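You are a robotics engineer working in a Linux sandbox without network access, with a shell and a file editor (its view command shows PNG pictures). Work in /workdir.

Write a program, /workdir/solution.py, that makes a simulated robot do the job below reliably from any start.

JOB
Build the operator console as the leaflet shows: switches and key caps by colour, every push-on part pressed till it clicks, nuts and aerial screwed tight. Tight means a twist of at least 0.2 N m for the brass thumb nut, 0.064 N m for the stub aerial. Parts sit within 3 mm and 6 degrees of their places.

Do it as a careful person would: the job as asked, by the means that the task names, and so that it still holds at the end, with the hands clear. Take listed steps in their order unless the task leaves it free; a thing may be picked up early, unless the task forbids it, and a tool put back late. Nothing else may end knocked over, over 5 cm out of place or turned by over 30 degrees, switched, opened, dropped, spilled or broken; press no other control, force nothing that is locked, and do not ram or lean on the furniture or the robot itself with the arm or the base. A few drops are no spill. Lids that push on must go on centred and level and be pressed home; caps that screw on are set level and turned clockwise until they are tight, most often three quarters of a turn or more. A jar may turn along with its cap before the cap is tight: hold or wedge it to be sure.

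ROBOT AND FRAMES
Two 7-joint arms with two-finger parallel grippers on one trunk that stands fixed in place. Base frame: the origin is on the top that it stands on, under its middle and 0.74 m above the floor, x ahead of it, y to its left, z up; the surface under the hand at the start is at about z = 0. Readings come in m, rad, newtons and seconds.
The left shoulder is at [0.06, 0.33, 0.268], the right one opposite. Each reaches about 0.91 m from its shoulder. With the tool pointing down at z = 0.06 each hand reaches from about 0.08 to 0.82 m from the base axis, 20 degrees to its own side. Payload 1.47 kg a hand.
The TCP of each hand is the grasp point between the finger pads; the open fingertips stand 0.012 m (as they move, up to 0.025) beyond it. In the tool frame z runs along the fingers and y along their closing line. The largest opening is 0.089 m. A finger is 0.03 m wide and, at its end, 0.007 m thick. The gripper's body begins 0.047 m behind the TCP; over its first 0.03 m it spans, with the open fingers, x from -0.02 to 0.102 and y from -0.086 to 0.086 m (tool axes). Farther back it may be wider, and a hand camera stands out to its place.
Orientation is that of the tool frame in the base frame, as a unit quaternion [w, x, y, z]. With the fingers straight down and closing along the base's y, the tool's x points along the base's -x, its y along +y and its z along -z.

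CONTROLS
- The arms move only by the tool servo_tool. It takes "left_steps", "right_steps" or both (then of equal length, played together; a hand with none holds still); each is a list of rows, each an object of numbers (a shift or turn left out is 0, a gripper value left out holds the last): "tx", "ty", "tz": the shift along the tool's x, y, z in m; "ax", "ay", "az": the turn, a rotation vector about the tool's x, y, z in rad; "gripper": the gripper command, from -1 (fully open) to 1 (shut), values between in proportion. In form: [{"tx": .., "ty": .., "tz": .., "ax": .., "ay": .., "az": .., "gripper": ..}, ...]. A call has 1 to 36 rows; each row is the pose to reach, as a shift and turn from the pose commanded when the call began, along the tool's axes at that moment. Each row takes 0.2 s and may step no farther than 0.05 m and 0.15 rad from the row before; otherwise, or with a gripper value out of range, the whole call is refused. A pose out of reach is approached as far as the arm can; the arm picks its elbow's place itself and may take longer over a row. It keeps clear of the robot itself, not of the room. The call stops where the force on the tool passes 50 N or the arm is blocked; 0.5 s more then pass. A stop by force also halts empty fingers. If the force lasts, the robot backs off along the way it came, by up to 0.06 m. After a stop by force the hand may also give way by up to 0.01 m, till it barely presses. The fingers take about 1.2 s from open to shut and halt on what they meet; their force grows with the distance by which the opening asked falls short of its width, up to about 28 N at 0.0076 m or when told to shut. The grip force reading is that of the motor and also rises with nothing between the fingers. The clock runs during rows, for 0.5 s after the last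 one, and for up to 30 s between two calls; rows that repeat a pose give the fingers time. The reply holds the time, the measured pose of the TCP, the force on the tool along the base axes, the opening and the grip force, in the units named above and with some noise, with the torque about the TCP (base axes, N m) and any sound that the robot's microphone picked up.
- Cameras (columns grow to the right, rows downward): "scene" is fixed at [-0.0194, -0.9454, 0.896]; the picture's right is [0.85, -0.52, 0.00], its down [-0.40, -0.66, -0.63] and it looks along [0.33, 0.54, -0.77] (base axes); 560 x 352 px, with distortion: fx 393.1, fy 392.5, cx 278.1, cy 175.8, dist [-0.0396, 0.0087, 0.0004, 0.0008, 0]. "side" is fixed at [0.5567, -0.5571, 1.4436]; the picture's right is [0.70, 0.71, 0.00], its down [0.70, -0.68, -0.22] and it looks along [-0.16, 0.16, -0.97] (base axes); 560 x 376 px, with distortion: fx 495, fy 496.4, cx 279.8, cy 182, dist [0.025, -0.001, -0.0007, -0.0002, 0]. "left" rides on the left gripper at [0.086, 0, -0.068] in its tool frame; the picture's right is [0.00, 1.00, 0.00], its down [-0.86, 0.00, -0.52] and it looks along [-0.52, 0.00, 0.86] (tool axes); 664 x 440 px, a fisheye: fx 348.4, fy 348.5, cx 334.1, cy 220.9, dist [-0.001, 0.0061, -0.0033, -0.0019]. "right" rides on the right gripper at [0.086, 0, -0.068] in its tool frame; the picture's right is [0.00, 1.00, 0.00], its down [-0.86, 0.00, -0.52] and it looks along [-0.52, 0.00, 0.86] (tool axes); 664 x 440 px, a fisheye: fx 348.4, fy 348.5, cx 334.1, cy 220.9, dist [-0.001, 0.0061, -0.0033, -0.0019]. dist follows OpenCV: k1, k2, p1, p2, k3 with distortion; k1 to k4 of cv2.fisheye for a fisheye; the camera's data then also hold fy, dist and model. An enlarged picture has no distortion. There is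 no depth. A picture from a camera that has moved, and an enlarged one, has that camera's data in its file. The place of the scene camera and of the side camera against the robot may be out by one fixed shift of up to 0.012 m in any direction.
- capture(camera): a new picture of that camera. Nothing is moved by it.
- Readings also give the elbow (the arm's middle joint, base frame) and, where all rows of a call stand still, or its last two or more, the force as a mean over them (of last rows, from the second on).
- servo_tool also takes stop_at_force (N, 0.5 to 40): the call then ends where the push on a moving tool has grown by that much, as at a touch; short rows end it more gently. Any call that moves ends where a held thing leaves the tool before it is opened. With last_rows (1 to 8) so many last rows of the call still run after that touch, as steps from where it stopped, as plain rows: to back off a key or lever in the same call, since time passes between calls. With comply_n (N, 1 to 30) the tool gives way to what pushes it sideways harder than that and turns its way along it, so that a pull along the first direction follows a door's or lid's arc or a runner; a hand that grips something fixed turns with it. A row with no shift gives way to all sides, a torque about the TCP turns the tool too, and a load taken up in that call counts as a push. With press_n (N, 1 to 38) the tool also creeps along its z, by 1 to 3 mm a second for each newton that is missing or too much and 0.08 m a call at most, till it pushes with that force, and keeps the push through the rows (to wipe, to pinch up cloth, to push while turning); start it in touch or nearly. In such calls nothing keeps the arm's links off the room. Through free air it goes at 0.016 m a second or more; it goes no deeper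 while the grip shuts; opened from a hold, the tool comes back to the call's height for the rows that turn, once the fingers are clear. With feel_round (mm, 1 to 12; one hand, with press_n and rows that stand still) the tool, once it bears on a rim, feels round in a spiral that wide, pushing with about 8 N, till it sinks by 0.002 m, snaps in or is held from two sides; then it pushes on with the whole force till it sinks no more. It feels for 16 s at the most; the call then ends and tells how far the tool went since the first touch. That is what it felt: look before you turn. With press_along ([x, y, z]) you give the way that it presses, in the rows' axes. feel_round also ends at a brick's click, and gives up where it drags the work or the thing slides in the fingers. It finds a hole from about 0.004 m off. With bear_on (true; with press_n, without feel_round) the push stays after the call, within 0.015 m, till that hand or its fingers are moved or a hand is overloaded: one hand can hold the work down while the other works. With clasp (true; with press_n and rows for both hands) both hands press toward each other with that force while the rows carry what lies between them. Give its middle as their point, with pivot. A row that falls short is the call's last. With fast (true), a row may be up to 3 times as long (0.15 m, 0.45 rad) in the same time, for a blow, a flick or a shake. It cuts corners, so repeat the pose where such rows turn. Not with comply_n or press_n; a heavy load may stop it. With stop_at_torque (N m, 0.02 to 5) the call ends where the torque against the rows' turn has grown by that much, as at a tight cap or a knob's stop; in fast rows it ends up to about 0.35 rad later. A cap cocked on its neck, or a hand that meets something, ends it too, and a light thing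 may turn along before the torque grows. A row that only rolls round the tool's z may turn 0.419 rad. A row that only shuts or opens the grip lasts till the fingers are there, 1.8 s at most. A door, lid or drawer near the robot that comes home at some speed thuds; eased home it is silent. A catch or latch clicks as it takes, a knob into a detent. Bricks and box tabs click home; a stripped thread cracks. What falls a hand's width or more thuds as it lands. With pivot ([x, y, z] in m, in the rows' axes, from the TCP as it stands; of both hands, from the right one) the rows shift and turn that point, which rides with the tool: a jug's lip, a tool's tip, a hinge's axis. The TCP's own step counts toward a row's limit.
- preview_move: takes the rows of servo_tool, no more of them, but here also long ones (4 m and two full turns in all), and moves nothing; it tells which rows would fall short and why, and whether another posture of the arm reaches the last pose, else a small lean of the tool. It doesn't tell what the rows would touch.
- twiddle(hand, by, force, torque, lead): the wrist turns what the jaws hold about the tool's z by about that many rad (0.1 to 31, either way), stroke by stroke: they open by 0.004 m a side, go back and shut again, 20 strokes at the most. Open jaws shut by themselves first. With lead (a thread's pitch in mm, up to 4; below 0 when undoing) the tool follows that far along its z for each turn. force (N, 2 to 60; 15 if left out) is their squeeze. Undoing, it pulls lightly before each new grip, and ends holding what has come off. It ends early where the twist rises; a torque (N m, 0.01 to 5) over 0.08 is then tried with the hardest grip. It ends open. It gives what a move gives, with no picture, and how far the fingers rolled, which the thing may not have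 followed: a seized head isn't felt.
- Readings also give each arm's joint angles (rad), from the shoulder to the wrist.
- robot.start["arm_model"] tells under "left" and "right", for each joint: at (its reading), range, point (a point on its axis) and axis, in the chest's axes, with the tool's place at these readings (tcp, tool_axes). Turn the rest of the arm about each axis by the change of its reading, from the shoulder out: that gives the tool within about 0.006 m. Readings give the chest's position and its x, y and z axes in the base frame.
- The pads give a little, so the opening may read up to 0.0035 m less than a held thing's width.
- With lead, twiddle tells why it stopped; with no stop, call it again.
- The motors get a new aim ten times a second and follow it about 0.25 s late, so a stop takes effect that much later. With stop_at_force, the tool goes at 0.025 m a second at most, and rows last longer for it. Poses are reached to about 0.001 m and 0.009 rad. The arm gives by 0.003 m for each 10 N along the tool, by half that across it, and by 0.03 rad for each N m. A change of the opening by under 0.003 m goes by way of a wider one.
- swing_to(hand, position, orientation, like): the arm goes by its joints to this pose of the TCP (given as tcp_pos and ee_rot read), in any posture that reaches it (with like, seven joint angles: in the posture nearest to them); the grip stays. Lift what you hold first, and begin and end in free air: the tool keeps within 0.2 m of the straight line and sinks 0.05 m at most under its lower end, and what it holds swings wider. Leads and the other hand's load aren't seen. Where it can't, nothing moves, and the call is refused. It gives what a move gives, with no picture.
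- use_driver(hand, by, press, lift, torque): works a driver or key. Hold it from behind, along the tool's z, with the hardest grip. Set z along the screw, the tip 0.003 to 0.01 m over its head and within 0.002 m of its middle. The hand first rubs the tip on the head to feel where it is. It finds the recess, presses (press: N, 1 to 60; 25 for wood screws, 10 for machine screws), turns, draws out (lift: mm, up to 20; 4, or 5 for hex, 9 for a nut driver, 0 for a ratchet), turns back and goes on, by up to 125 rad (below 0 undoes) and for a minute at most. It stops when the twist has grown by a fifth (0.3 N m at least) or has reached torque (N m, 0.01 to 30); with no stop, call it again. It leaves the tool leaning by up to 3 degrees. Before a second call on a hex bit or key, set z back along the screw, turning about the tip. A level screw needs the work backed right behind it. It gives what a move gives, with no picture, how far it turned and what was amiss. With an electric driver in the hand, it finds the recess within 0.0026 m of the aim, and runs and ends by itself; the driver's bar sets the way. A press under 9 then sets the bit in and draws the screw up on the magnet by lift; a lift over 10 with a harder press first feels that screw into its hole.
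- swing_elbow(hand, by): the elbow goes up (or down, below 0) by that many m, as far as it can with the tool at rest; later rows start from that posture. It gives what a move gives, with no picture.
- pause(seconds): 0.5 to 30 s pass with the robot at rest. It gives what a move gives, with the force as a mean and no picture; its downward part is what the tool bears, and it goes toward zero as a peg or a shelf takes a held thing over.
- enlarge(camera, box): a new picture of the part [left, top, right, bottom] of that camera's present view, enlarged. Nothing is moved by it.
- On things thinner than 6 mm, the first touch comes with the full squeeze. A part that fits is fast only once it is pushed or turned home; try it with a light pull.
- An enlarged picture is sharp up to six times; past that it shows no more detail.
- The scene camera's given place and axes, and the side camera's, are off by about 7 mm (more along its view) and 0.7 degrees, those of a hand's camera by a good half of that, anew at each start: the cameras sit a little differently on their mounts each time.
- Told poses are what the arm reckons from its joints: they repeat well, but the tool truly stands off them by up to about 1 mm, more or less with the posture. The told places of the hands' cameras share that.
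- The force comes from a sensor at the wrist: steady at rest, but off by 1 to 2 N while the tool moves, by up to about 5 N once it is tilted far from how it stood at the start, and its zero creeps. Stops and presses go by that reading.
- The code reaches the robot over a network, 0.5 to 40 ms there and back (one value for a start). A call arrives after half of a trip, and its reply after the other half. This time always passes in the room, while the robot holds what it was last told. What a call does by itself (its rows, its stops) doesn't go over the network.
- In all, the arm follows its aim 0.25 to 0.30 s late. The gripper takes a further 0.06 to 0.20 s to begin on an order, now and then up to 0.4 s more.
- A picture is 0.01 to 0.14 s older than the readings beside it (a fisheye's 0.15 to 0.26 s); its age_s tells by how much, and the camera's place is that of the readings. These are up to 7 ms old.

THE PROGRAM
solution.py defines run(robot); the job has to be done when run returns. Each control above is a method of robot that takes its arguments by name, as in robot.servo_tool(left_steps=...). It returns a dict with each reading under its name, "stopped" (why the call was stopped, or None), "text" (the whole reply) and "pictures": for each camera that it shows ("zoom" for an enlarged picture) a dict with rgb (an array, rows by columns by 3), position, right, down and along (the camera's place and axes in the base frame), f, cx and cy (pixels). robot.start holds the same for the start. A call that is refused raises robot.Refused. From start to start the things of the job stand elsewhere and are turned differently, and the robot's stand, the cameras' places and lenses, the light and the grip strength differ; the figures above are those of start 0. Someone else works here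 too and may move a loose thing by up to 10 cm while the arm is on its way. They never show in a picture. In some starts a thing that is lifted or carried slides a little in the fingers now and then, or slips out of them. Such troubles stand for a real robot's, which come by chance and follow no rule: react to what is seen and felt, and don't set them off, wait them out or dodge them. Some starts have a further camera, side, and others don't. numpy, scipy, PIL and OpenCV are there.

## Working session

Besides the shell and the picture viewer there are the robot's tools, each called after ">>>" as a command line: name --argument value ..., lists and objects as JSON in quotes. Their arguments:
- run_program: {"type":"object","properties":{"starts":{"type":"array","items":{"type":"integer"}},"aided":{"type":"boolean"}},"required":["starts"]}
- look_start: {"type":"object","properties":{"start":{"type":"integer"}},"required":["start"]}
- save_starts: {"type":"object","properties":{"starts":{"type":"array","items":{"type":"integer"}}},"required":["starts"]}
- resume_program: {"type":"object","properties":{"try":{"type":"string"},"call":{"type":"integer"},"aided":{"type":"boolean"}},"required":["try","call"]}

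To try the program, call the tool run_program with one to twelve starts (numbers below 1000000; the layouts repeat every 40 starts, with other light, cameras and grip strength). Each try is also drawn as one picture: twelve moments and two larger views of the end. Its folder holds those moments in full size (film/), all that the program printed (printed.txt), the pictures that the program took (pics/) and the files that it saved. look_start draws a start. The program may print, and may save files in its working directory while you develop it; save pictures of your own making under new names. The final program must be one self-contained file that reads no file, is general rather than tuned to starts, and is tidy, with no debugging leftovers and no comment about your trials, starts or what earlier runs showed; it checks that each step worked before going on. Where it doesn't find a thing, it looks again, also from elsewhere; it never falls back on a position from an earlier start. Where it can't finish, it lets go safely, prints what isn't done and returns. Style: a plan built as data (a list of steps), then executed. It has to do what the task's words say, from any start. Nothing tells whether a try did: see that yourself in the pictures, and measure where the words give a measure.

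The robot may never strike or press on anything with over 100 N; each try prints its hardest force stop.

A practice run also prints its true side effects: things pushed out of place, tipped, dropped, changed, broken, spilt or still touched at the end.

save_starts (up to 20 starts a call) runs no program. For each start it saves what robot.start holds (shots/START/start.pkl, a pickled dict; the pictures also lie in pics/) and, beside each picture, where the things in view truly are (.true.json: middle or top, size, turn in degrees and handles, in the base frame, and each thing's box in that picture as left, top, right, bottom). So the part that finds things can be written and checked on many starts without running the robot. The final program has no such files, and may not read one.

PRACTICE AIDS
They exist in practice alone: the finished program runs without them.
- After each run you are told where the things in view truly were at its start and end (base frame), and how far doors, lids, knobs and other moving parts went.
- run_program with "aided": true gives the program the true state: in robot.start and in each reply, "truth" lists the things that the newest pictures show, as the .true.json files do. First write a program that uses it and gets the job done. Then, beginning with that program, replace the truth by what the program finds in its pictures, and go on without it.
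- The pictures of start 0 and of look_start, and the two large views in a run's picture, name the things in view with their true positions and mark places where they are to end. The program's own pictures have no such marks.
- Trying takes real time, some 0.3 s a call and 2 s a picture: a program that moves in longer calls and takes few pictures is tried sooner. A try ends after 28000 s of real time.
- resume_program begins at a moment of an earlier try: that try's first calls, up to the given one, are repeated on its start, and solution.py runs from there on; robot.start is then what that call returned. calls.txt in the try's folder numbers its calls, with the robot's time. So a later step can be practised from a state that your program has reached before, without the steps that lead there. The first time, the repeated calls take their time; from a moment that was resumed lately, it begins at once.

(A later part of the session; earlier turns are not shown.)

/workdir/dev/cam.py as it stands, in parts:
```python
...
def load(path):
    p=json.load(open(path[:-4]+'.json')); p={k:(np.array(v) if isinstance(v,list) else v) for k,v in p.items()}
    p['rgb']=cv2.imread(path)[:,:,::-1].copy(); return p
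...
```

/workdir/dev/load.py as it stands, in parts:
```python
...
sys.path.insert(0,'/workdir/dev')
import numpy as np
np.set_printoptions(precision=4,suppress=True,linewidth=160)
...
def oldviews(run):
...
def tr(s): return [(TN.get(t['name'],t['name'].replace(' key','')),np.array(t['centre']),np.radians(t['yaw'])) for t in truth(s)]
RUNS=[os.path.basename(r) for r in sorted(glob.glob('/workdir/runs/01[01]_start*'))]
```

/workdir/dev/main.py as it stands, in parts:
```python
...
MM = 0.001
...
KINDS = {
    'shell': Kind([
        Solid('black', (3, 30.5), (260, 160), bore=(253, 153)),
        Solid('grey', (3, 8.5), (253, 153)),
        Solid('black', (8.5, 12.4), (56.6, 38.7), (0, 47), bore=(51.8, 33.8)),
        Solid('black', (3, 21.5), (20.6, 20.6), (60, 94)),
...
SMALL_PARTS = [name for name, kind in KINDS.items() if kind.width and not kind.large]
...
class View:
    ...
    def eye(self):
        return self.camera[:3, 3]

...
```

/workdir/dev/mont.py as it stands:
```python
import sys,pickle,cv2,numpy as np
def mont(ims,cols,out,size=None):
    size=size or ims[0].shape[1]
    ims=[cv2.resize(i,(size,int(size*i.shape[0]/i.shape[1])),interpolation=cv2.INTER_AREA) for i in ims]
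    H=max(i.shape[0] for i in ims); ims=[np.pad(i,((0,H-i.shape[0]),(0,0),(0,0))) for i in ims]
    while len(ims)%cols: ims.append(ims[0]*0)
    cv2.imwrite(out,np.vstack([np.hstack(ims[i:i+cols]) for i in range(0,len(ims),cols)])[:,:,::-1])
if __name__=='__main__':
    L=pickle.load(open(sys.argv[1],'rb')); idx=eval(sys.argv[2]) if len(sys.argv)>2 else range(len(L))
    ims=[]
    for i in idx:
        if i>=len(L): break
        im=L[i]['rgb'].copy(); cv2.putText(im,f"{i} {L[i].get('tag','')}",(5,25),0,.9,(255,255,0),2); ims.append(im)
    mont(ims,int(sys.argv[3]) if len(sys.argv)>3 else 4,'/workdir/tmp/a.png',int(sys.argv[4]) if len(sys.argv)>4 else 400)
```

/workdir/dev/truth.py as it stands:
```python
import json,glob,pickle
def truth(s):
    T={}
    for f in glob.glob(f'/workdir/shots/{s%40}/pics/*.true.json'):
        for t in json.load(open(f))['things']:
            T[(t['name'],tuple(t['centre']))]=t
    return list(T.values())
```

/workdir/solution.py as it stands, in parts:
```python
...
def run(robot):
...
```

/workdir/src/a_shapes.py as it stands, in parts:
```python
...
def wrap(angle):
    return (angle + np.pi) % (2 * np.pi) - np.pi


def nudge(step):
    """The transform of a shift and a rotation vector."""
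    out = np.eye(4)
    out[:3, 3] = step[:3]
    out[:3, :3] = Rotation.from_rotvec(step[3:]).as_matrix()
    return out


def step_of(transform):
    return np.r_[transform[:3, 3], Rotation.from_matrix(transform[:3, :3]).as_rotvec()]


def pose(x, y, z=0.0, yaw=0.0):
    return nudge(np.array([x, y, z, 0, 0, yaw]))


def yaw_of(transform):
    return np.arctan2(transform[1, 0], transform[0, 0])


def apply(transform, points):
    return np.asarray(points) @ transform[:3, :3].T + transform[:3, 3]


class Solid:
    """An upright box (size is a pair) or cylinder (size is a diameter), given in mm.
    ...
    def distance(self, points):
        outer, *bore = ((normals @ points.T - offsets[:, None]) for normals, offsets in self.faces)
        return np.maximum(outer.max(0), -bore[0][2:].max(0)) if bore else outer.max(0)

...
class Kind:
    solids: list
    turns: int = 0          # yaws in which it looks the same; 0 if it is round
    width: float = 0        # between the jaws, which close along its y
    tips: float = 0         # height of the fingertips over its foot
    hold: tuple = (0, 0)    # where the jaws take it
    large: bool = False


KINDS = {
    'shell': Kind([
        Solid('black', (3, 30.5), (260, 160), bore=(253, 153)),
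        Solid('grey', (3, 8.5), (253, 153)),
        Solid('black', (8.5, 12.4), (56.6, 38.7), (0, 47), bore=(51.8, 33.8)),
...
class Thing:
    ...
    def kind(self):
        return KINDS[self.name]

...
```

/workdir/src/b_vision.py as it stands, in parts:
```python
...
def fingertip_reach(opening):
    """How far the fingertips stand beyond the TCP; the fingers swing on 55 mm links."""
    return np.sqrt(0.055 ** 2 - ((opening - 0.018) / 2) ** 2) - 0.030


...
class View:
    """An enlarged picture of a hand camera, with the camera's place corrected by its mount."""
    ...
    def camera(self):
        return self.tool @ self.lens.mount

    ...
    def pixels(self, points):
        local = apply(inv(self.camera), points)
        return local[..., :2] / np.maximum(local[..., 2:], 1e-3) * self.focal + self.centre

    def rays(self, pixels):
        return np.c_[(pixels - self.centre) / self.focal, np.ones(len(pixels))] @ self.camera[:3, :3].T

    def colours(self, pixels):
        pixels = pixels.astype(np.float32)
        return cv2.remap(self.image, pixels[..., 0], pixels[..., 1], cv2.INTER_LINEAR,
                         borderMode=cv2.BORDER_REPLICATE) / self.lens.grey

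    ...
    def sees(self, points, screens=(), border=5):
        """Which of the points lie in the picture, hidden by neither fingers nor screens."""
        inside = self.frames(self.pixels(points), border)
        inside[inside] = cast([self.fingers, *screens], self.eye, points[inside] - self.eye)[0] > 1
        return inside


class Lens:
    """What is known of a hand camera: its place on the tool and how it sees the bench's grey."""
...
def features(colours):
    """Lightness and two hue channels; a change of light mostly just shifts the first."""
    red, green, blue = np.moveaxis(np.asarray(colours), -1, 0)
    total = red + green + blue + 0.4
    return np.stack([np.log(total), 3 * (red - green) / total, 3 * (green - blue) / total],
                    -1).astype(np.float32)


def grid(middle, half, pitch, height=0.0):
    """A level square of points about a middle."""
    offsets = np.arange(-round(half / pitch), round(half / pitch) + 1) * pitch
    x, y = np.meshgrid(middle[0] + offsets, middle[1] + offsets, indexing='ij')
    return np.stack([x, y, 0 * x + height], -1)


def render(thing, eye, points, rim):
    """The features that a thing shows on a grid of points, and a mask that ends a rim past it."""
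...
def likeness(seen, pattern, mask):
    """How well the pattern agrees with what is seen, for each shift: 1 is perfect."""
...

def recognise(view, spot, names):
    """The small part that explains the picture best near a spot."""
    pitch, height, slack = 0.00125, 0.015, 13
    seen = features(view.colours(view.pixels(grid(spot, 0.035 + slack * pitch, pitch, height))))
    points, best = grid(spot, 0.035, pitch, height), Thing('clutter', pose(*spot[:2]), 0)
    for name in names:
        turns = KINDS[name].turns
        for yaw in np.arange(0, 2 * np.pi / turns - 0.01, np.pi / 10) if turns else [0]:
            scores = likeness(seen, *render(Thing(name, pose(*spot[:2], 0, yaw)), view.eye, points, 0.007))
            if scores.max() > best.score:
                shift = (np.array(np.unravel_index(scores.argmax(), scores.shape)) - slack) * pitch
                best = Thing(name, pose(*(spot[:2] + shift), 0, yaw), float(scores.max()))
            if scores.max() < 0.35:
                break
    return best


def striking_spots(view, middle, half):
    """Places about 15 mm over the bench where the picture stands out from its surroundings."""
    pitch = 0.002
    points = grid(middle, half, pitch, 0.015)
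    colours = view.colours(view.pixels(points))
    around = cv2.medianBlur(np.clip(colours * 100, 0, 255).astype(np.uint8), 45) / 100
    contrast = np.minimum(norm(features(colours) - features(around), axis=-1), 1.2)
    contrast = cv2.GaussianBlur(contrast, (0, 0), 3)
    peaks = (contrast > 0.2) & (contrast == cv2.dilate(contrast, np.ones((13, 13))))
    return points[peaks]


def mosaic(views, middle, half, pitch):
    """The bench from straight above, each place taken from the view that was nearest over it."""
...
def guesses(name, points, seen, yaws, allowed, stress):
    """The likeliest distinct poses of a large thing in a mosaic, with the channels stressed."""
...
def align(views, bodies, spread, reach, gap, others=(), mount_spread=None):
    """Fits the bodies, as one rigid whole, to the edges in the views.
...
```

```bash
cd /workdir/src; cat > c_hand.py <<'E'
# ------------------------------------------------------------------------------ the hands
# A stance is (x, y, z, heading, pitch) of the TCP. At pitch 0 the fingers point straight down;
# they close across the heading, and the camera looks along it.

WIDEST = 0.0887
LOOK_ANGLE = 0.36       # between the fingers and the middle of the camera's free view


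class Mishap(Exception):
    """Something did not go as it should; the step is tried again."""


def tools_at(stances):
    stances = np.atleast_2d(stances)
    tools = np.tile(np.eye(4), (len(stances), 1, 1))
    tools[:, :3, :3] = Rotation.from_euler('ZY', stances[:, 3:] + [0, np.pi]).as_matrix()
    tools[:, :3, 3] = stances[:, :3]
    return tools


def tool_at(stance):
    return tools_at(stance)[0]


def stance_of(tool):
    heading = np.arctan2(-tool[0, 1], tool[1, 1])
    lean = tool[:2, 2] @ [np.cos(heading), np.sin(heading)]
    return np.r_[tool[:3, 3], heading, np.arctan2(-lean, -tool[2, 2])]


def raised(stance, by):
    return stance + [0, 0, by, 0, 0]


def vantage(point, distance, heading, pitch):
    """The stance from which the camera has the point in the middle of its free view."""
    tool = tool_at([0, 0, 0, heading, pitch])
    sight = tool[:3, :3] @ [-np.sin(LOOK_ANGLE), 0, np.cos(LOOK_ANGLE)]
    return np.r_[point - distance * sight - apply(tool, Lens.NOMINAL[:3, 3]), heading, pitch]


def hand_spheres(opening):
    """Spheres (x, y, z, radius, in the tool frame) that cover the gripper and its camera."""
    tip, half = fingertip_reach(opening) / MM, opening / MM / 2
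    finger = [(x, half + 3.6, tip - back, 3.7) for x in (-12, -6, 0, 6, 12) for back in (3.6, 11)]
    finger += [(x, half + 6.5, tip - back, 6.5) for x in (-9, 0, 9) for back in (22, 33)]
    finger += [(0, half + 14, tip - 52, 15), (0, half + 27, tip - 76, 16)]
    finger += [(0, 26, z, 28) for z in (-72, -105, -135)]
    body = [(0, 0, -72, 28), (0, 0, -150, 42), (0, 0, -185, 52), (0, 0, -245, 45),
            (-36, 0, -100, 29), (92, 0, -83, 21), (60, 0, -105, 12)]
    return np.vstack([finger, np.multiply(finger, [1, -1, 1, 1]), body]) * MM


def load_spheres(name, held):
    """Spheres (in the tool frame) that cover a held part."""
    solids = KINDS[name].solids
    half = np.max([solid.walls[0].max(0) for solid in solids], 0)
    radius = 0.006 if KINDS[name].large else half[0] if solids[0].round else norm(half)
    points = [(0, 0, radius)]
    if KINDS[name].large:
        points = [(x, y, 0.003) for x in np.linspace(-half[0], half[0], 15)
                  for y in np.linspace(-half[1], half[1], 9)]
    return np.c_[apply(held, points), np.full(len(points), radius)]


class Hand:
    """One arm with its gripper and camera."""

    def __init__(self, robot, name):
        self.robot, self.name, self.reading = robot, name, robot.start
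        self.side = 1 if name == 'left' else -1
        self.shoulder = np.array([0.06, 0.33 * self.side])
        self.lens = Lens()
        self.fisheye = robot.capture(camera=name)['pictures'][name]
        self.aim = self.tool
        self.load = None        # the held part, with its pose in the tool frame
        outward = 1.2 * self.side
        self.rest = np.r_[self.shoulder + 0.3 * np.array([np.cos(outward), np.sin(outward)]),
                          0.36, outward + np.pi, 0]

    def read(self, key):
        return np.array(self.reading[f'{self.name}_{key}'])

    @property
    def tool(self):
        tool = pose(*self.read('tcp_pos'))
        tool[:3, :3] = Rotation.from_quat(np.roll(self.read('ee_rot'), -1)).as_matrix()
        return tool

    @property
    def stance(self):
        return stance_of(self.aim)

    @property
    def opening(self):
        return float(self.read('gripper_width'))

    @property
    def heard_click(self):
        sounds = [line for line in self.reading['text'].splitlines() if line.startswith('heard')]
        return any(word in line for line in sounds for word in ('snap', 'click'))

    def bearing(self, places):
        offset = np.asarray(places)[..., :2] - self.shoulder
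        return np.arctan2(offset[..., 1], offset[..., 0])

    def twist(self, stances):
        """About how far the last joint is from the middle of its range."""
        return wrap(stances[..., 3] - self.bearing(stances) - np.pi)

    def reach_to_spare(self, stances):
        """How far the worst of the stances is from stretching or folding the arm fully."""
        stances = np.atleast_2d(stances)
        wrists = tools_at(stances)[:, :3] @ [0, 0, -0.25, 1]
        span = np.hypot(norm(wrists[:, :2] - self.shoulder, axis=1) - 0.076, wrists[:, 2] - 0.268)
        if np.abs(self.twist(stances)).max() > 2.75:
            return -1.0
        return min(span.min() - 0.104, 0.64 - span.max())

    def between(self, stances, shift=0.04, turn=0.13):
        """Stances along straight lines through the given ones, never past the wrist's stop."""
        path = [stances[0]]
        for goal in stances[1:]:
            start = path[-1]
            swept = wrap(self.bearing(goal) - self.bearing(start)) + self.twist(goal) - self.twist(start)
            change = np.r_[goal[:3] - start[:3], swept, goal[4] - start[4]]
            count = int(max(norm(change[:3]) / shift, norm(change[3:]) / turn)) + 1
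            path += [start + change * (i + 1) / count for i in range(count)]
        return np.array(path[1:])

    def rows(self, path):
        names = 'tx', 'ty', 'tz', 'ax', 'ay', 'az'
        return [dict(zip(names, step_of(inv(self.aim) @ tool).tolist())) for tool in tools_at(path)]

    def can_follow(self, stances):
        path = self.between([self.stance, *stances], 0.15, 0.5)
        preview = self.robot.preview_move(**{f'{self.name}_steps': self.rows(path[:36])})
        return 'fall short' not in preview['text']

    def servo(self, rows, **options):
        self.reading = self.robot.servo_tool(**{f'{self.name}_steps': rows}, **options)
        if self.load and self.opening < self.load.kind.width * 0.5:
            self.load, self.aim = None, self.tool
            raise Mishap('the part slipped out of the fingers')

    def follow(self, stances, shift=0.04, **options):
        """Moves through the stances; returns False if something stopped the hand."""
        path = self.between([self.stance, *stances], shift)
        path = np.vstack([path, path[-1]])
        for first in range(0, len(path), 20):
            part = path[first:first + 20]
            self.servo(self.rows(part), **options)
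            # Rows count from the commanded pose, which the arm misses by a little each time.
            miss = step_of(inv(tool_at(part[-1])) @ self.tool)
            if self.reading['stopped'] or norm(miss[:3]) > 0.0015:
                self.aim = self.tool
                return False
            self.aim = tool_at(part[-1]) @ nudge(0.3 * miss)
        return True

    def move(self, *stances, **options):
        if not self.follow(stances, **options):
            raise Mishap(f'the {self.name} hand was stopped on its way')

    def swing(self, stance):
        """Goes by the joints, into the arm's usual posture."""
        posture = [-self.side * self.bearing(stance), 0, 0, 1.9, 0, 1.3, self.side * self.twist(stance)]
        turn = Rotation.from_matrix(tool_at(stance)[:3, :3])
        self.reading = self.robot.swing_to(hand=self.name, position=stance[:3].tolist(),
                                           orientation=np.roll(turn.as_quat(), 1).tolist(),
                                           like=[float(angle) for angle in posture])
        self.aim = self.tool

    def set_jaws(self, opening):
        self.servo([dict(gripper=float(np.clip(1 - 2 * opening / WIDEST, -1, 1)))])

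    def press(self, force, rows=6, **options):
        """Pushes straight down with the force; returns whether a click was heard."""
        down = (self.aim[:3, :3].T @ [0, 0, -1]).tolist()
        self.servo([{}] * rows, press_n=force, press_along=down, **options)
        self.aim = self.tool
        return self.heard_click

    def look(self, point, radius):
        """An enlarged picture of what lies within the radius of the point."""
        x, y, z = apply(inv(self.tool @ self.lens.mount), point)
        focal, aside = self.fisheye['f'], np.hypot(x, y) + 1e-9
        middle = focal * np.arctan2(aside, z) * np.array([x, y]) / aside
        middle += self.fisheye['cx'], self.fisheye['cy']
        half, size = min(focal * np.arctan2(radius, norm([x, y, z])), 185), self.fisheye['rgb'].shape[1::-1]
        middle = np.clip(middle, half, np.array(size) - half)
        box = np.r_[middle - half, middle + half].astype(int).tolist()
        picture = self.robot.enlarge(camera=self.name, box=box)['pictures']['zoom']
        # The camera's axes are told more finely than the tool's.
        axes = np.c_[picture['right'], picture['down'], picture['along']] @ Lens.NOMINAL[:3, :3].T
        tool = self.tool
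        tool[:3, :3] = Rotation.from_matrix(axes).as_matrix()
        return View(picture, tool, self.opening, self.lens)


E
cat > d_bench.py <<'E'
# ------------------------------------------------------------------------------ the bench

ROBOT_FEET = [Solid('white', (0, 330), 112, (60, y)) for y in (-330, 330)] + [
    Solid('white', (0, 20), 132, (60, y)) for y in (-330, 330)] + [Solid('black', (0, 600), 110)]
WALL = [Solid('white', (0, 900), (3000, 200), (0, 555))]       # in the shell's frame
ON_BENCH = [0.01, 0.01, 1e-5, 1e-5, 1e-5, 0.15]                # how a standing thing's pose may be off


class Bench:
    """What is known to stand where."""

    def __init__(self):
        self.shell = None
        self.fitted = []        # parts of the console, with poses in the shell's frame
        self.things = []        # loose parts, and whatever else must not be touched

    def named(self, name):
        return sorted((thing for thing in self.things if thing.name == name), key=lambda t: -t.score)

    def console(self):
        return [self.shell.body] + [(part.kind.solids, self.shell.place @ part.place)
                                    for part in self.fitted]

    def screens(self):
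        """The large things, which can hide small ones."""
        scene = [(ROBOT_FEET, np.eye(4))] + [thing.body for thing in self.things if thing.kind.large]
        return scene + ([self.shell.body] if self.shell else [])

    def scene(self, without=None):
        scene = [(ROBOT_FEET, np.eye(4))] + [thing.body for thing in self.things if thing is not without]
        return scene + ([(WALL, self.shell.place), *self.console()] if self.shell else [])

    def clearances(self, stances, spheres, without=None):
        """For each stance, the least gap between the spheres and everything on the bench."""
        tools = tools_at(stances)
        centres = np.einsum('sij,kj->ski', tools[:, :3, :3], spheres[:, :3]) + tools[:, None, :3, 3]
        centres, radii = centres.reshape(-1, 3), np.tile(spheres[:, 3], len(tools))
        gaps = np.full(len(radii), 0.03)
        for solids, place in self.scene(without):
            local = apply(inv(place), centres)
            for solid in solids:
                near = np.nonzero(local[:, 2] - radii < solid.high[2] + 0.03)[0]
                if len(near):
                    gaps[near] = np.minimum(gaps[near], solid.distance(local[near]) - radii[near])
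        return gaps.reshape(len(tools), -1).min(1)

    def find_large(self, name, views):
        """Searches a mosaic of the views for a large thing; None if it is not there."""
        points, seen = mosaic(views, (0.38, -0.17), 0.8, 0.004)
        points, seen = points[100:-100], seen[100:-100]
        yaws, allowed = np.arange(0, 2 * np.pi, 0.1) if KINDS[name].turns else [0], 1
        if name == 'leaflet':
            yaws = yaw_of(self.shell.place) + np.arange(-0.3, 0.3, 0.02)
            allowed = norm(points - apply(self.shell.place, [0, 0.31, 0]), axis=-1) < 0.16
        elif self.shell:
            allowed = norm(points - self.shell.middle, axis=-1) < 0.72
        # Glare can make the board lighter than the bench, so it is sought by its hue.
        found = guesses(name, points, seen, yaws, allowed, (name != 'board', 1, 1))
        for thing in found:
            nearest = sorted(views, key=lambda view: norm(view.eye - thing.middle))
            thing.place, agreed = align(nearest[:3 if name == 'leaflet' else 1], [thing.body],
                                        ON_BENCH, 0.012, 0.005)
            thing.score *= 0.4 if name == 'ball' else agreed
        best = max(found, key=lambda thing: thing.score)
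        return best if best.score > 0.2 else None

    def scan(self, view, middle, half):
        """Notes the small things that the view shows on the bench; returns those sightings."""
        spots = striking_spots(view, middle, half)
        spots = spots[view.sees(spots, self.screens(), 15)]
        for solids, place in self.screens():
            spots = spots[self.apart(solids, place, spots)]
        sightings = []
        for spot in spots[norm(spots - self.shell.middle, axis=1) < 0.72]:
            thing = recognise(view, spot, SMALL_PARTS)
            if thing.score > 0.45:
                thing.place, agreed = align([view], [thing.body], ON_BENCH, 0.003, 0.0015, self.screens())
                thing.score *= agreed
            if thing.score < SURE_ENOUGH:
                colour = view.colours(view.pixels(spot[None, None]))[0, 0]
                if norm(features(colour)[1:]) < 0.45 and colour.mean() < 1.45:
                    continue
                thing = Thing('clutter', pose(*spot[:2]), 0)
            sightings.append(thing)
        for thing in sightings:
            rivals = [other for other in self.things if not other.kind.large
                      and norm(other.middle - thing.middle) < (0.03 if 'clutter' in (thing.name, other.name) else 0.018)]
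            if all(other.score < thing.score for other in rivals):
                self.things = [other for other in self.things if other not in rivals] + [thing]
        return sightings

    @staticmethod
    def apart(solids, place, spots):
        """Which of the spots are not over or right beside the solids' footprint."""
        local = apply(inv(place), spots) * [1, 1, 0]
        return np.all([solid.distance(local + [0, 0, solid.low[2]]) > 0.008 for solid in solids], 0)
SURE_ENOUGH=.3


E
cd /workdir; cat > dev/t_scan.py <<'E'
from load import *
import time
from multiprocessing import Pool
cv2.setNumThreads(1)
NEED={n:1 for n in SMALL_PARTS}; NEED.update(motor=2,nut=2)
def one(run):
    s=int(run.split('start')[1]); V=oldviews(run); T=tr(s); t0=time.time(); B=Bench()
    B.shell=B.find_large('shell',V)
    for n in('leaflet','board','plate','ball'): B.things.append(B.find_large(n,V))
    t1=time.time()
    for v in V: B.scan(v,v.eye,.36)
    pickle.dump(B,open(f'/workdir/tmp/bench{s}.pkl','wb'))
    o=[]
    for n,k in NEED.items():
        g=B.named(n); tt=[c for m,c,y in T if m==n]
        ok=all(any(norm(c[:2]-t.middle[:2])<.012 for t in g[:k]) for c in tt) and len(g)>=k
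        if not ok or g[k-1].score<.55 or len(g)>k: o.append(f"{'' if ok else '!!'}{n}:"+','.join(f'{t.score:.2f}' for t in g[:k+1]))
    cl=[t for t in B.named('clutter') if -.5<t.middle[1]-B.shell.middle[1]<.5]
    return f'{s} '+' '.join(o)+f" clutter {len(B.named('clutter'))} {[t.middle[:2].round(2).tolist() for t in cl]} t={t1-t0:.0f}+{time.time()-t1:.0f}"
if __name__=='__main__':
    for r in Pool(2).map(one,RUNS[:int(sys.argv[1])]): print(r)
E
export OMP_NUM_THREADS=1; python3 dev/t_scan.py 14
```

```text
multiprocessing.pool.RemoteTraceback: 
"""
Traceback (most recent call last):
  File "/workdir/dev/t_scan.py", line 11, in one
    for v in V: B.scan(v,v.eye,.36)
                ~~~~~~^^^^^^^^^^^^^
  File "/workdir/dev/main.py", line 758, in scan
    spots = spots[view.sees(spots, self.screens(), 15)]
                                   ~~~~~~~~~~~~^^
  File "/workdir/dev/main.py", line 714, in screens
    scene = [(ROBOT_FEET, np.eye(4))] + [thing.body for thing in self.things if thing.kind.large]
                                                                                ^^^^^^^^^^
AttributeError: 'NoneType' object has no attribute 'kind'
"""

The above exception was the direct cause of the following exception:

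Traceback (most recent call last):
  File "/workdir/dev/t_scan.py", line 21, in <module>
    for r in Pool(2).map(one,RUNS[:int(sys.argv[1])]): print(r)
             ~~~~~~~~~~~^^^^^^^^^^^^^^^^^^^^^^^^^^^^^
AttributeError: 'NoneType' object has no attribute 'kind'
```

```bash
cd /workdir; python3 - <<'E'
s=open('dev/t_scan.py').read()
s=s.replace("B.things.append(B.find_large(n,V))","B.things+=[t for t in [B.find_large(n,V)] if t or print(run,'missing',n)]")
open('dev/t_scan.py','w').write(s)
E
export OMP_NUM_THREADS=1; python3 dev/t_scan.py 14
```

```text
011_start17 missing leaflet
0 battery:0.51,0.41 encoder:0.78,0.35 knob:0.82,0.32 grip:0.78,0.43 aerial:0.51,0.45 blue switch:0.77,0.43 red cap:0.78,0.41 blue cap:0.91,0.44 yellow cap:0.73,0.45 green cap:0.92,0.44 clutter 2 [] t=5+8
1 battery:0.72,0.43 knob:0.94,0.45 grip:0.89,0.35 aerial:0.63,0.45 green cap:0.75,0.43 clutter 3 [] t=6+9
2 knob:0.90,0.44 grip:0.93,0.40 aerial:0.48,0.44 blue cap:0.79,0.44 green cap:0.72,0.44 clutter 3 [] t=5+8
3 motor:0.77,0.72,0.32 joystick:0.52,0.43 grip:0.87,0.39 aerial:0.53,0.44 blue cap:0.66,0.43 yellow cap:0.93,0.35 green cap:0.74,0.44 clutter 3 [] t=6+8
10 !!battery: encoder:0.39,0.33 knob:0.80,0.37 grip:0.88,0.48 aerial:0.51,0.48 red switch:0.90,0.34 blue cap:0.78,0.44 yellow cap:0.66,0.38 green cap:0.61,0.42 clutter 3 [[0.66, 0.06]] t=5+7
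12 encoder:0.70,0.32 joystick:0.77,0.44 knob:0.69,0.38 grip:0.90,0.45 aerial:0.46,0.40 blue cap:0.68,0.44 yellow cap:0.80,0.42 green cap:0.96,0.45 clutter 3 [] t=5+8
16 !!battery: !!encoder:0.66 grip:0.81,0.45 aerial:0.42,0.42 blue switch:0.77,0.73 clutter 4 [[0.6, 0.42]] t=5+6
17 !!battery: encoder:0.53,0.40 joystick:0.71,0.45 grip:0.76,0.43 aerial:0.47,0.44 yellow switch:0.83,0.40 green switch:0.88,0.39 yellow cap:0.82,0.44 clutter 9 [[0.72, -0.22], [0.57, 0.22], [0.65, 0.2], [0.66, 0.17], [0.66, 0.14], [0.67, 0.11]] t=5+11
18 !!encoder:0.44,0.34 joystick:0.79,0.44 grip:0.87,0.41 aerial:0.56,0.44 blue switch:0.87,0.43 blue cap:0.74,0.44 clutter 0 [] t=5+7
26 encoder:0.46,0.36 joystick:0.78,0.39 aerial:0.53,0.36 blue cap:0.77,0.41 green cap:0.93,0.40 clutter 1 [] t=5+5
34 battery:0.77,0.45 !!encoder:0.34 joystick:0.64,0.44 grip:0.92,0.45 aerial:0.51,0.44 blue cap:0.84,0.45 yellow cap:0.68,0.44 green cap:0.81,0.41 clutter 3 [] t=5+7
35 !!battery: encoder:0.59,0.31 joystick:0.77,0.44 knob:0.93,0.42 grip:0.91,0.40 aerial:0.50,0.49 red switch:0.87,0.39 blue switch:0.87,0.43 red cap:0.79,0.35 blue cap:0.78,0.44 green cap:0.90,0.42 clutter 3 [] t=5+7
8 !!battery: encoder:0.60,0.33 joystick:0.71,0.45 knob:0.88,0.44 grip:0.83,0.43 aerial:0.56,0.43 blue cap:0.67,0.45 yellow cap:0.71,0.44 green cap:0.68,0.41 clutter 4 [[0.38, -0.13]] t=5+6
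9 joystick:0.73,0.42 grip:0.85,0.44 aerial:0.54,0.45 clutter 1 [] t=5+6
```

```bash
cd /workdir/src; python3 - <<'E'
b=open('b_vision.py').read()
i=b.index('def recognise('); j=b.index('def striking_spots')
b=b[:i]+'''def recognise(view, spot, names):
    """The small part that explains the picture best near a spot."""
    pitch, height, best = 0.00125, 0.015, Thing('clutter', pose(*spot[:2]), 0)
    for name in names:
        kind = KINDS[name]
        slack = round(kind.width / 2 / pitch) + 4
        points = grid(spot, kind.width / 2 + 0.02, pitch, height)
        wider = grid(spot, (len(points) // 2 + slack) * pitch, pitch, height)
        seen = features(view.colours(view.pixels(wider)))
        for yaw in np.arange(0, 2 * np.pi / kind.turns - 0.01, np.pi / 10) if kind.turns else [0]:
            scores = likeness(seen, *render(Thing(name, pose(*spot[:2], 0, yaw)), view.eye, points, 0.007))
            if scores.max() > best.score:
                shift = (np.array(np.unravel_index(scores.argmax(), scores.shape)) - slack) * pitch
                best = Thing(name, pose(*(spot[:2] + shift), 0, yaw), float(scores.max()))
            if scores.max() < 0.3:
                break
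    return best


'''+b[j:]
open('b_vision.py','w').write(b)
d=open('d_bench.py').read()
d=d.replace("""            if thing.score > 0.45:
                thing.place, agreed = align([view], [thing.body], ON_BENCH, 0.003, 0.0015, self.screens())
                thing.score *= agreed
""","""            agreed = 0
            if thing.score > 0.45:
                thing.place, agreed = align([view], [thing.body], ON_BENCH, 0.003, 0.0015, self.screens())
            thing.score *= agreed
""")
open('d_bench.py','w').write(d)
E
cd /workdir; export OMP_NUM_THREADS=1; python3 dev/t_scan.py 14
python3 - <<'E'
import sys; sys.path.insert(0,'/workdir/dev')
from load import *
for s in (16,18,34):
    B=pickle.load(open(f'/workdir/tmp/bench{s}.pkl','rb')); print(s,[(t.middle[:2].round(3),round(t.score,2)) for t in B.named('encoder')],[c for n,c,y in tr(s) if n=='encoder'])
L=pickle.load(open('/workdir/runs/007_start0/log.pkl','rb')); print([(i,p['tag']) for i,p in enumerate(L)])
E
```

```text
Still running in the background as job /tmp/bash_jobs.1000/b649bdf0735c (pid 2888).
```

```bash
cat /tmp/bash_jobs.1000/b649bdf0735c/stdout /tmp/bash_jobs.1000/b649bdf0735c/stderr; top -bn1 | head -12; free -m
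```

```text
top - 12:11:48 up  3:25,  0 users,  load average: 0.01, 0.15, 0.22
Tasks: 85 total, 1 running, 84 sleep, 0 d-sleep, 0 stopped, 0 zombie
%Cpu(s):  0.0 us,  2.4 sy,  0.0 ni, 97.6 id,  0.0 wa,  0.0 hi,  0.0 si,  0.0 st 
MiB Mem :   3984.7 total,   3784.7 free,    292.5 used,     63.1 buff/cache     
MiB Swap:      0.0 total,      0.0 free,      0.0 used.   3692.2 avail Mem 

  PID USER      PR  NI    VIRT    RES    SHR S  %CPU  %MEM     TIME+ COMMAND
    1 root      10 -10   65360  13316   9920 S   0.0   0.3   0:27.15 process_a+
    2 root      20   0       0      0      0 S   0.0   0.0   0:00.00 kthreadd
    3 root      20   0       0      0      0 S   0.0   0.0   0:00.00 pool_work+
    4 root       0 -20       0      0      0 I   0.0   0.0   0:00.00 kworker/R+
    5 root       0 -20       0      0      0 I   0.0   0.0   0:00.00 kworker/R+
               total        used        free      shared  buff/cache   available
Mem:            3984         292        3784          13          63        3692
Swap:              0           0           0
```

```bash
kill -- -$(cat /tmp/bash_jobs.1000/b649bdf0735c/pid); cd /workdir; sed -i 's/^import numpy as np$/import numpy as np, faulthandler; faulthandler.enable()/' dev/load.py; python3 - <<'E'
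s=open('/workdir/dev/t_scan.py').read()
s=s.replace("from multiprocessing import Pool\n","").replace("for r in Pool(2).map(one,RUNS[:int(sys.argv[1])]): print(r)","for r in RUNS[int(sys.argv[1])::2]: print(one(r),flush=True)")
open('/workdir/dev/t_scan.py','w').write(s)
E
export OMP_NUM_THREADS=1; python3 dev/load.py; (timeout 200 python3 dev/t_scan.py 0 > tmp/s0.txt 2>&1 & sleep 2; timeout 200 python3 dev/t_scan.py 1 > tmp/s1.txt 2>&1; wait); cut -c1-300 tmp/s0.txt tmp/s1.txt
```

```text
bash:  3043 Killed                     timeout 200 python3 dev/t_scan.py 1 > tmp/s1.txt 2>&1
```

```bash
cd /workdir; python3 - <<'E'
a=open('src/a_shapes.py').read()
a=a.replace("""    large: bool = False

""","""    large: bool = False

    def __post_init__(self):
        self.width, self.tips, self.hold = self.width * MM, self.tips * MM, np.array([*self.hold, 0]) * MM
        self.height = max(solid.high[2] for solid in self.solids)

""",1)
open('src/a_shapes.py','w').write(a)
E
cat > dev/par.sh <<'E'
#!/bin/bash
# usage: par.sh script [args]; runs two halves
export OMP_NUM_THREADS=1; cd /workdir; ulimit -v 3000000
timeout 500 python3 "$1" 0 "${@:2}" > tmp/s0.txt 2>&1 & sleep 1.5; timeout 500 python3 "$1" 1 "${@:2}" > tmp/s1.txt 2>&1; wait; cut -c1-320 tmp/s0.txt tmp/s1.txt
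E
chmod +x dev/par.sh; dev/par.sh dev/t_scan.py
python3 - <<'E'
import sys; sys.path.insert(0,'/workdir/dev')
from load import *
for s in (16,18,34):
    B=pickle.load(open(f'/workdir/tmp/bench{s}.pkl','rb')); print(s,[(t.middle[:2].round(3),round(t.score,2)) for t in B.named('encoder')],[c for n,c,y in tr(s) if n=='encoder'])
L=pickle.load(open('/workdir/runs/007_start0/log.pkl','rb')); print([(i,p['tag']) for i,p in enumerate(L)])
E
```

```text
0 knob:0.82,0.32 grip:0.78,0.33 aerial:0.53,0.44 clutter 8 [] t=5+8
2 aerial:0.48,0.30 clutter 7 [] t=5+8
10 encoder:0.39 grip:0.88,0.48 aerial:0.51,0.51 clutter 10 [] t=6+9
16 !!encoder:0.66 grip:0.81,0.40 aerial:0.42,0.40 blue switch:0.77,0.73 clutter 4 [] t=6+7
18 !!encoder: clutter 2 [[0.53, -0.05]] t=6+8
34 !!encoder: grip:0.92,0.41 aerial:0.51,0.39 clutter 11 [[-0.04, 0.08]] t=5+7
8 aerial:0.56,0.43 clutter 11 [[0.3, -0.11], [-0.04, 0.08]] t=5+7
1 grip:0.89,0.32 aerial:0.65,0.42 clutter 7 [] t=5+9
3 joystick:0.52 aerial:0.53,0.36 clutter 8 [] t=6+8
12 knob:0.69,0.30 grip:0.90,0.39 aerial:0.46,0.37 clutter 8 [] t=5+8
011_start17 missing leaflet
17 encoder:0.53 grip:0.76,0.33 aerial:0.47,0.39 yellow switch:0.83,0.40 green switch:0.88,0.31 clutter 19 [[0.6, -0.17], [0.6, -0.2], [0.6, -0.1], [0.63, -0.14], [0.68, -0.05], [0.68, -0.14], [0.72, -0.22], [0.53, 0.11], [0.54, 0.08], [0.57, 0.22], [0.58, 0.14], [0.65, 0.2], [0.66, 0.17], [0.66, 0.14], [0.67, 0.11]] t=
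26 encoder:0.46 aerial:0.53,0.36 clutter 6 [[0.32, 0.43], [0.32, 0.4], [0.33, 0.29]] t=5+5
35 battery:0.53 grip:0.91,0.32 aerial:0.52,0.51 clutter 10 [] t=5+8
9 grip:0.85,0.31 aerial:0.54 clutter 2 [] t=6+7
16 [(array([ 0.237, -0.307]), np.float64(0.66))] [array([ 0.24 , -0.322,  0.017])]
18 [] [array([ 0.158, -0.02 ,  0.017])]
34 [] [array([ 0.68 , -0.599,  0.017])]
[(0, 'switch'), (1, 'switch'), (2, 'switch'), (3, 'cap'), (4, 'cap'), (5, 'cap'), (6, 'aerial'), (7, 'aerial'), (8, 'aerial'), (9, 'knob'), (10, 'knob'), (11, 'knob'), (12, 'encoder'), (13, 'encoder'), (14, 'encoder'), (15, 'grip'), (16, 'grip'), (17, 'grip'), (18, 'motor'), (19, 'motor'), (20, 'motor'), (21, 'nut'), (22, 'nut'), (23, 'nut'), (24, 'joy'), (25, 'joy'), (26, 'joy'), (27, 'battery'), (28, 'battery'), (29, 'battery'), (30, 'stud'), (31, 'stud'), (32, 'peg'), (33, 'peg'), (34, 'boss'), (35, 'stud'), (36, 'stud'), (37, 'peg'), (38, 'peg'), (39, 'boss'), (40, 'fingers -1'), (41, 'fingers -0.5'), (42, 'fingers 0'), (43, 'fingers 0.3'), (44, 'fingers 0.5'), (45, 'fingers 0.7'), (46, 'fingers 1')]
```

```bash
cd /workdir; python3 - <<'E'
import sys; sys.path.insert(0,'/workdir/dev')
from load import *
from mont import mont
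ims=[]
for run,c in (('011_start18',[.158,-.02,.015]),('011_start16',[.24,-.322,.015])):
    V=oldviews(run)
    for i,v in enumerate(V):
        if v.sees(np.array([c]))[0]:
            im=v.rgb.copy(); u=v.pixels(np.array(c)); cv2.circle(im,tuple(int(x) for x in u),25,(255,0,255),1); cv2.putText(im,f'{run} {i}',(5,25),0,.9,(255,255,0),2); ims.append(im)
            t=recognise(v,np.array(c),SMALL_PARTS); sp=striking_spots(v,v.eye,.36); print(run,i,t.name,round(t.score,2),t.middle,norm(sp-c,axis=1).min(), recognise(v,np.array(c),['encoder']).score)
L=pickle.load(open('/workdir/runs/007_start0/log.pkl','rb'))
ims+=[L[i]['rgb'] for i in (6,7,8,15,16,21,22)]
mont(ims,4,'tmp/a.png',440)
E
```

```text
011_start18 0 joystick 0.52 [ 0.1618 -0.025   0.    ] 0.02043209181814161 0.4925112724304199
011_start18 6 joystick 0.56 [ 0.1568 -0.02    0.    ] 0.017322400629438843 0.43409034609794617
011_start16 0 encoder 0.66 [ 0.2287 -0.322   0.    ] 0.009970304223237126 0.6575358510017395
011_start16 5 encoder 0.73 [ 0.2362 -0.3083  0.    ] 0.007624058803820138 0.7256070971488953
```

View /workdir/tmp/a.png

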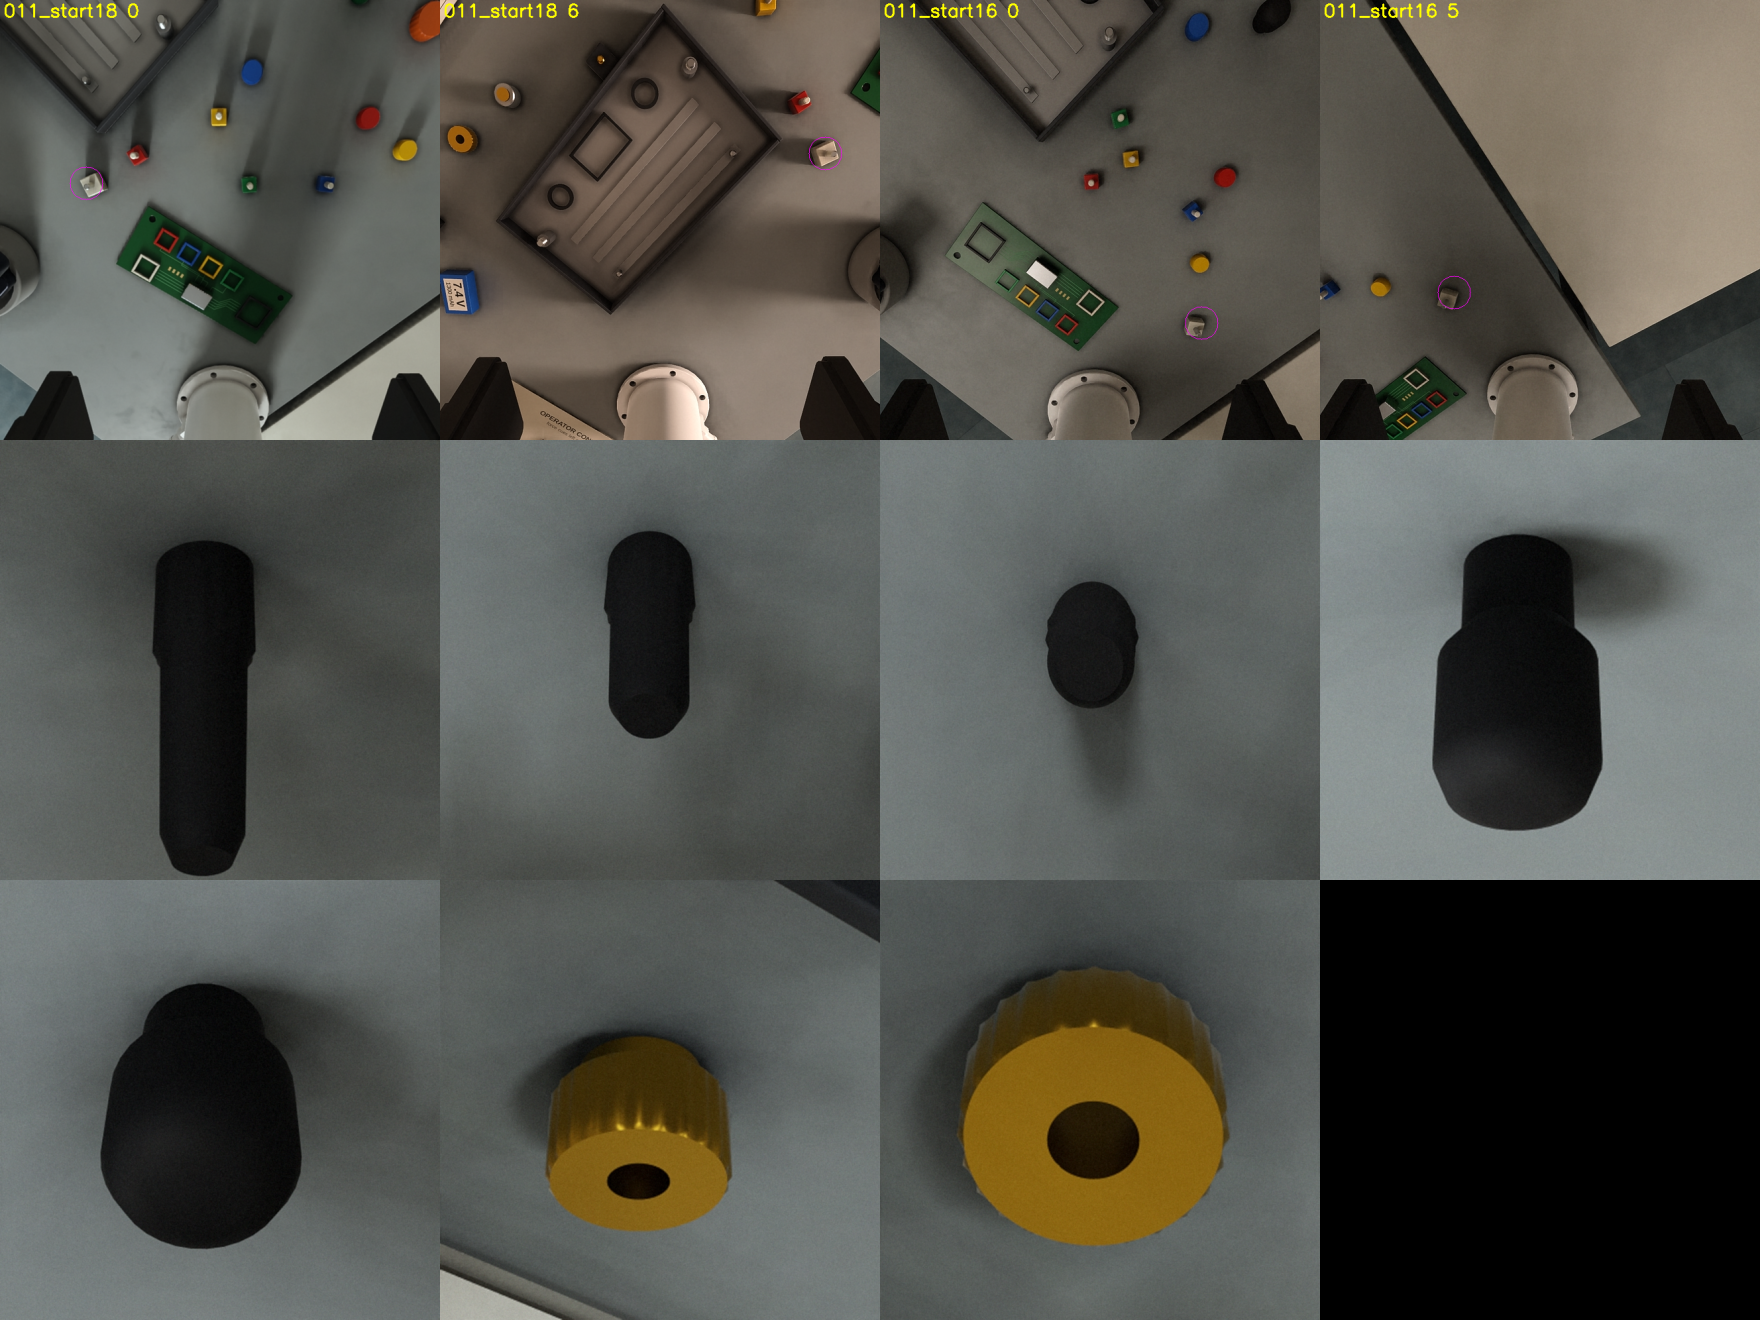

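```bash
cd /workdir; cat > dev/t_shape.py <<'E'
from load import *
from scipy.optimize import least_squares
L=pickle.load(open('/workdir/runs/007_start0/log.pkl','rb'))
def view(p):
    l=Lens(); l.mount=Lens.NOMINAL@nudge(np.array([.0008,-.002,.0058,-.0055,.0035,.002]))
    T=np.eye(4); T[:3,:3]=Rotation.from_matrix(np.c_[p['right'],p['down'],p['along']]@Lens.NOMINAL[:3,:3].T).as_matrix(); T[:3,3]=p['tcp']
    return View(p,T,.088,l)
def run(idx,prof,x0,test):
    R=[];c0=[]
    for i in idx:
        v=view(L[i]); m=test(v.image).astype(np.uint8); n,lab,st,ce=cv2.connectedComponentsWithStats(m); k=1+np.argmax(st[1:,4]*(norm(ce[1:]-332,axis=1)<200))
        c=max(cv2.findContours((lab==k).astype(np.uint8),cv2.RETR_EXTERNAL,cv2.CHAIN_APPROX_NONE)[0],key=len)[::6,0].astype(float)
        r=v.rays(c); R.append((v.eye,r/-r[:,2:])); c0.append(v.eye[:2]+R[-1][1].mean(0)[:2]*(v.eye[2]-x0[0]/2000))
    def res(x):
        zs,ds=prof(x[2+2*len(idx):]); z=np.concatenate([np.linspace(a,b,25) for a,b in zip(zs,zs[1:])])/1000; rad=np.concatenate([np.linspace(a,b,25) for a,b in zip(ds,ds[1:])])/2000; out=[]
        for j,(e,r) in enumerate(R):
            P=e[:2]+r[:,None,:2]*(e[2]-z)[None,:,None]-x[:2]/1000-x[2+2*j:4+2*j]/1000
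            out.append((norm(P,axis=-1)-rad).min(1)*1000)
        return np.r_[np.concatenate(out),x[2:2+2*len(idx)]*.7,(x[2+2*len(idx):]-x0)*.02]
    s=least_squares(res,np.r_[np.mean(c0,0)*1000,np.zeros(2*len(idx)),x0],loss='soft_l1',f_scale=.1); print(s.x[:2+2*len(idx)].round(1)); print([np.round(a,1) for a in prof(s.x[2+2*len(idx):])],np.median(np.abs(s.fun)))
dark=lambda im:im.mean(-1)<.45*np.median(im.mean(-1))
run((6,7,8),lambda x:([0,x[1],x[2],x[3],x[0]],[x[4],x[4],x[5],x[6],x[7]]),np.array([50,17,19,46,15,13,11.5,8.]),dark)
run((15,16,17),lambda x:([0,x[1],x[2],x[3],x[0]],[x[4],x[4],x[5],x[6],x[7]]),np.array([37,12,16,32,15,23.5,25,19.]),dark)
run((21,22,23),lambda x:([0,x[1],x[1]+.01,x[0]],[x[2],x[2],x[3],x[3]]),np.array([16,4,18,25.3]),lambda im:(im[...,0]-im[...,2])>.35*im[...,0]+3)
E
ulimit -v 3000000; timeout 200 python3 dev/t_shape.py
```

```text
[ 555.2 -669.6    0.1   -1.2   -1.     0.4    0.     0. ]
[array([ 0. , 15.3, 18.8, 46. , 50.2]), array([18.8, 18.8, 15.8, 13.8,  9.5])] 0.0566610772087181
[ 148.8 -621.9   -0.6   -0.6   -0.    -0.     0.7    1.6]
[array([ 0. , 15.2, 15.2, 30.2, 34.4]), array([20.7, 20.7, 25.1, 25.3, 21.2])] 0.10434408099860032
[ 485.5 -213.4    2.3    0.    -0.8   -0.2   -0.     0.1]
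[array([ 0. ,  5.5,  5.5, 16.1]), array([18.1, 18.1, 25.1, 25.1])] 0.10982942361224303
```

```bash
cd /workdir; python3 - <<'E'
s=open('dev/t_shape.py').read()
s=s[:s.index('run((6,7,8)')]+'''
for x0 in ([37,14,18,32,20,25,25,19.],[37,12,16,33,20,25,25,17.]):
  for idx in((15,16,17),(15,)): run(idx,lambda x:([0,x[1],x[2],x[3],37],[x[4],x[4],x[5],x[6],x[7]]),np.array(x0),dark)
'''
open('dev/t_shape2.py','w').write(s)
E
ulimit -v 3000000; timeout 200 python3 dev/t_shape2.py
```

```text
[ 148.8 -620.    -0.6    1.1    0.    -0.8    0.6   -0. ]
[array([ 0. , 15.6, 17.2, 32. , 37. ]), array([18.3, 18.3, 24.8, 24.9, 18.9])] 0.14928285262311505
[ 148.3 -621.9    0.    -0. ]
[array([ 0. , 12.2, 16.3, 33.9, 37. ]), array([19.8, 19.8, 25.6, 23.7, 11.6])] 0.360014280712858
[ 148.9 -620.8   -0.7   -1.1    0.     0.     0.5    0.9]
[array([ 0. , 18.7, 15.2, 33.5, 37. ]), array([19.7, 19.7, 24.6, 24.6, 11.8])] 0.24472038158236933
[ 148.3 -622.     0.     0. ]
[array([ 0. , 12.2, 16.3, 33.9, 37. ]), array([19.8, 19.8, 25.6, 23.7, 11.6])] 0.360530548014033
```

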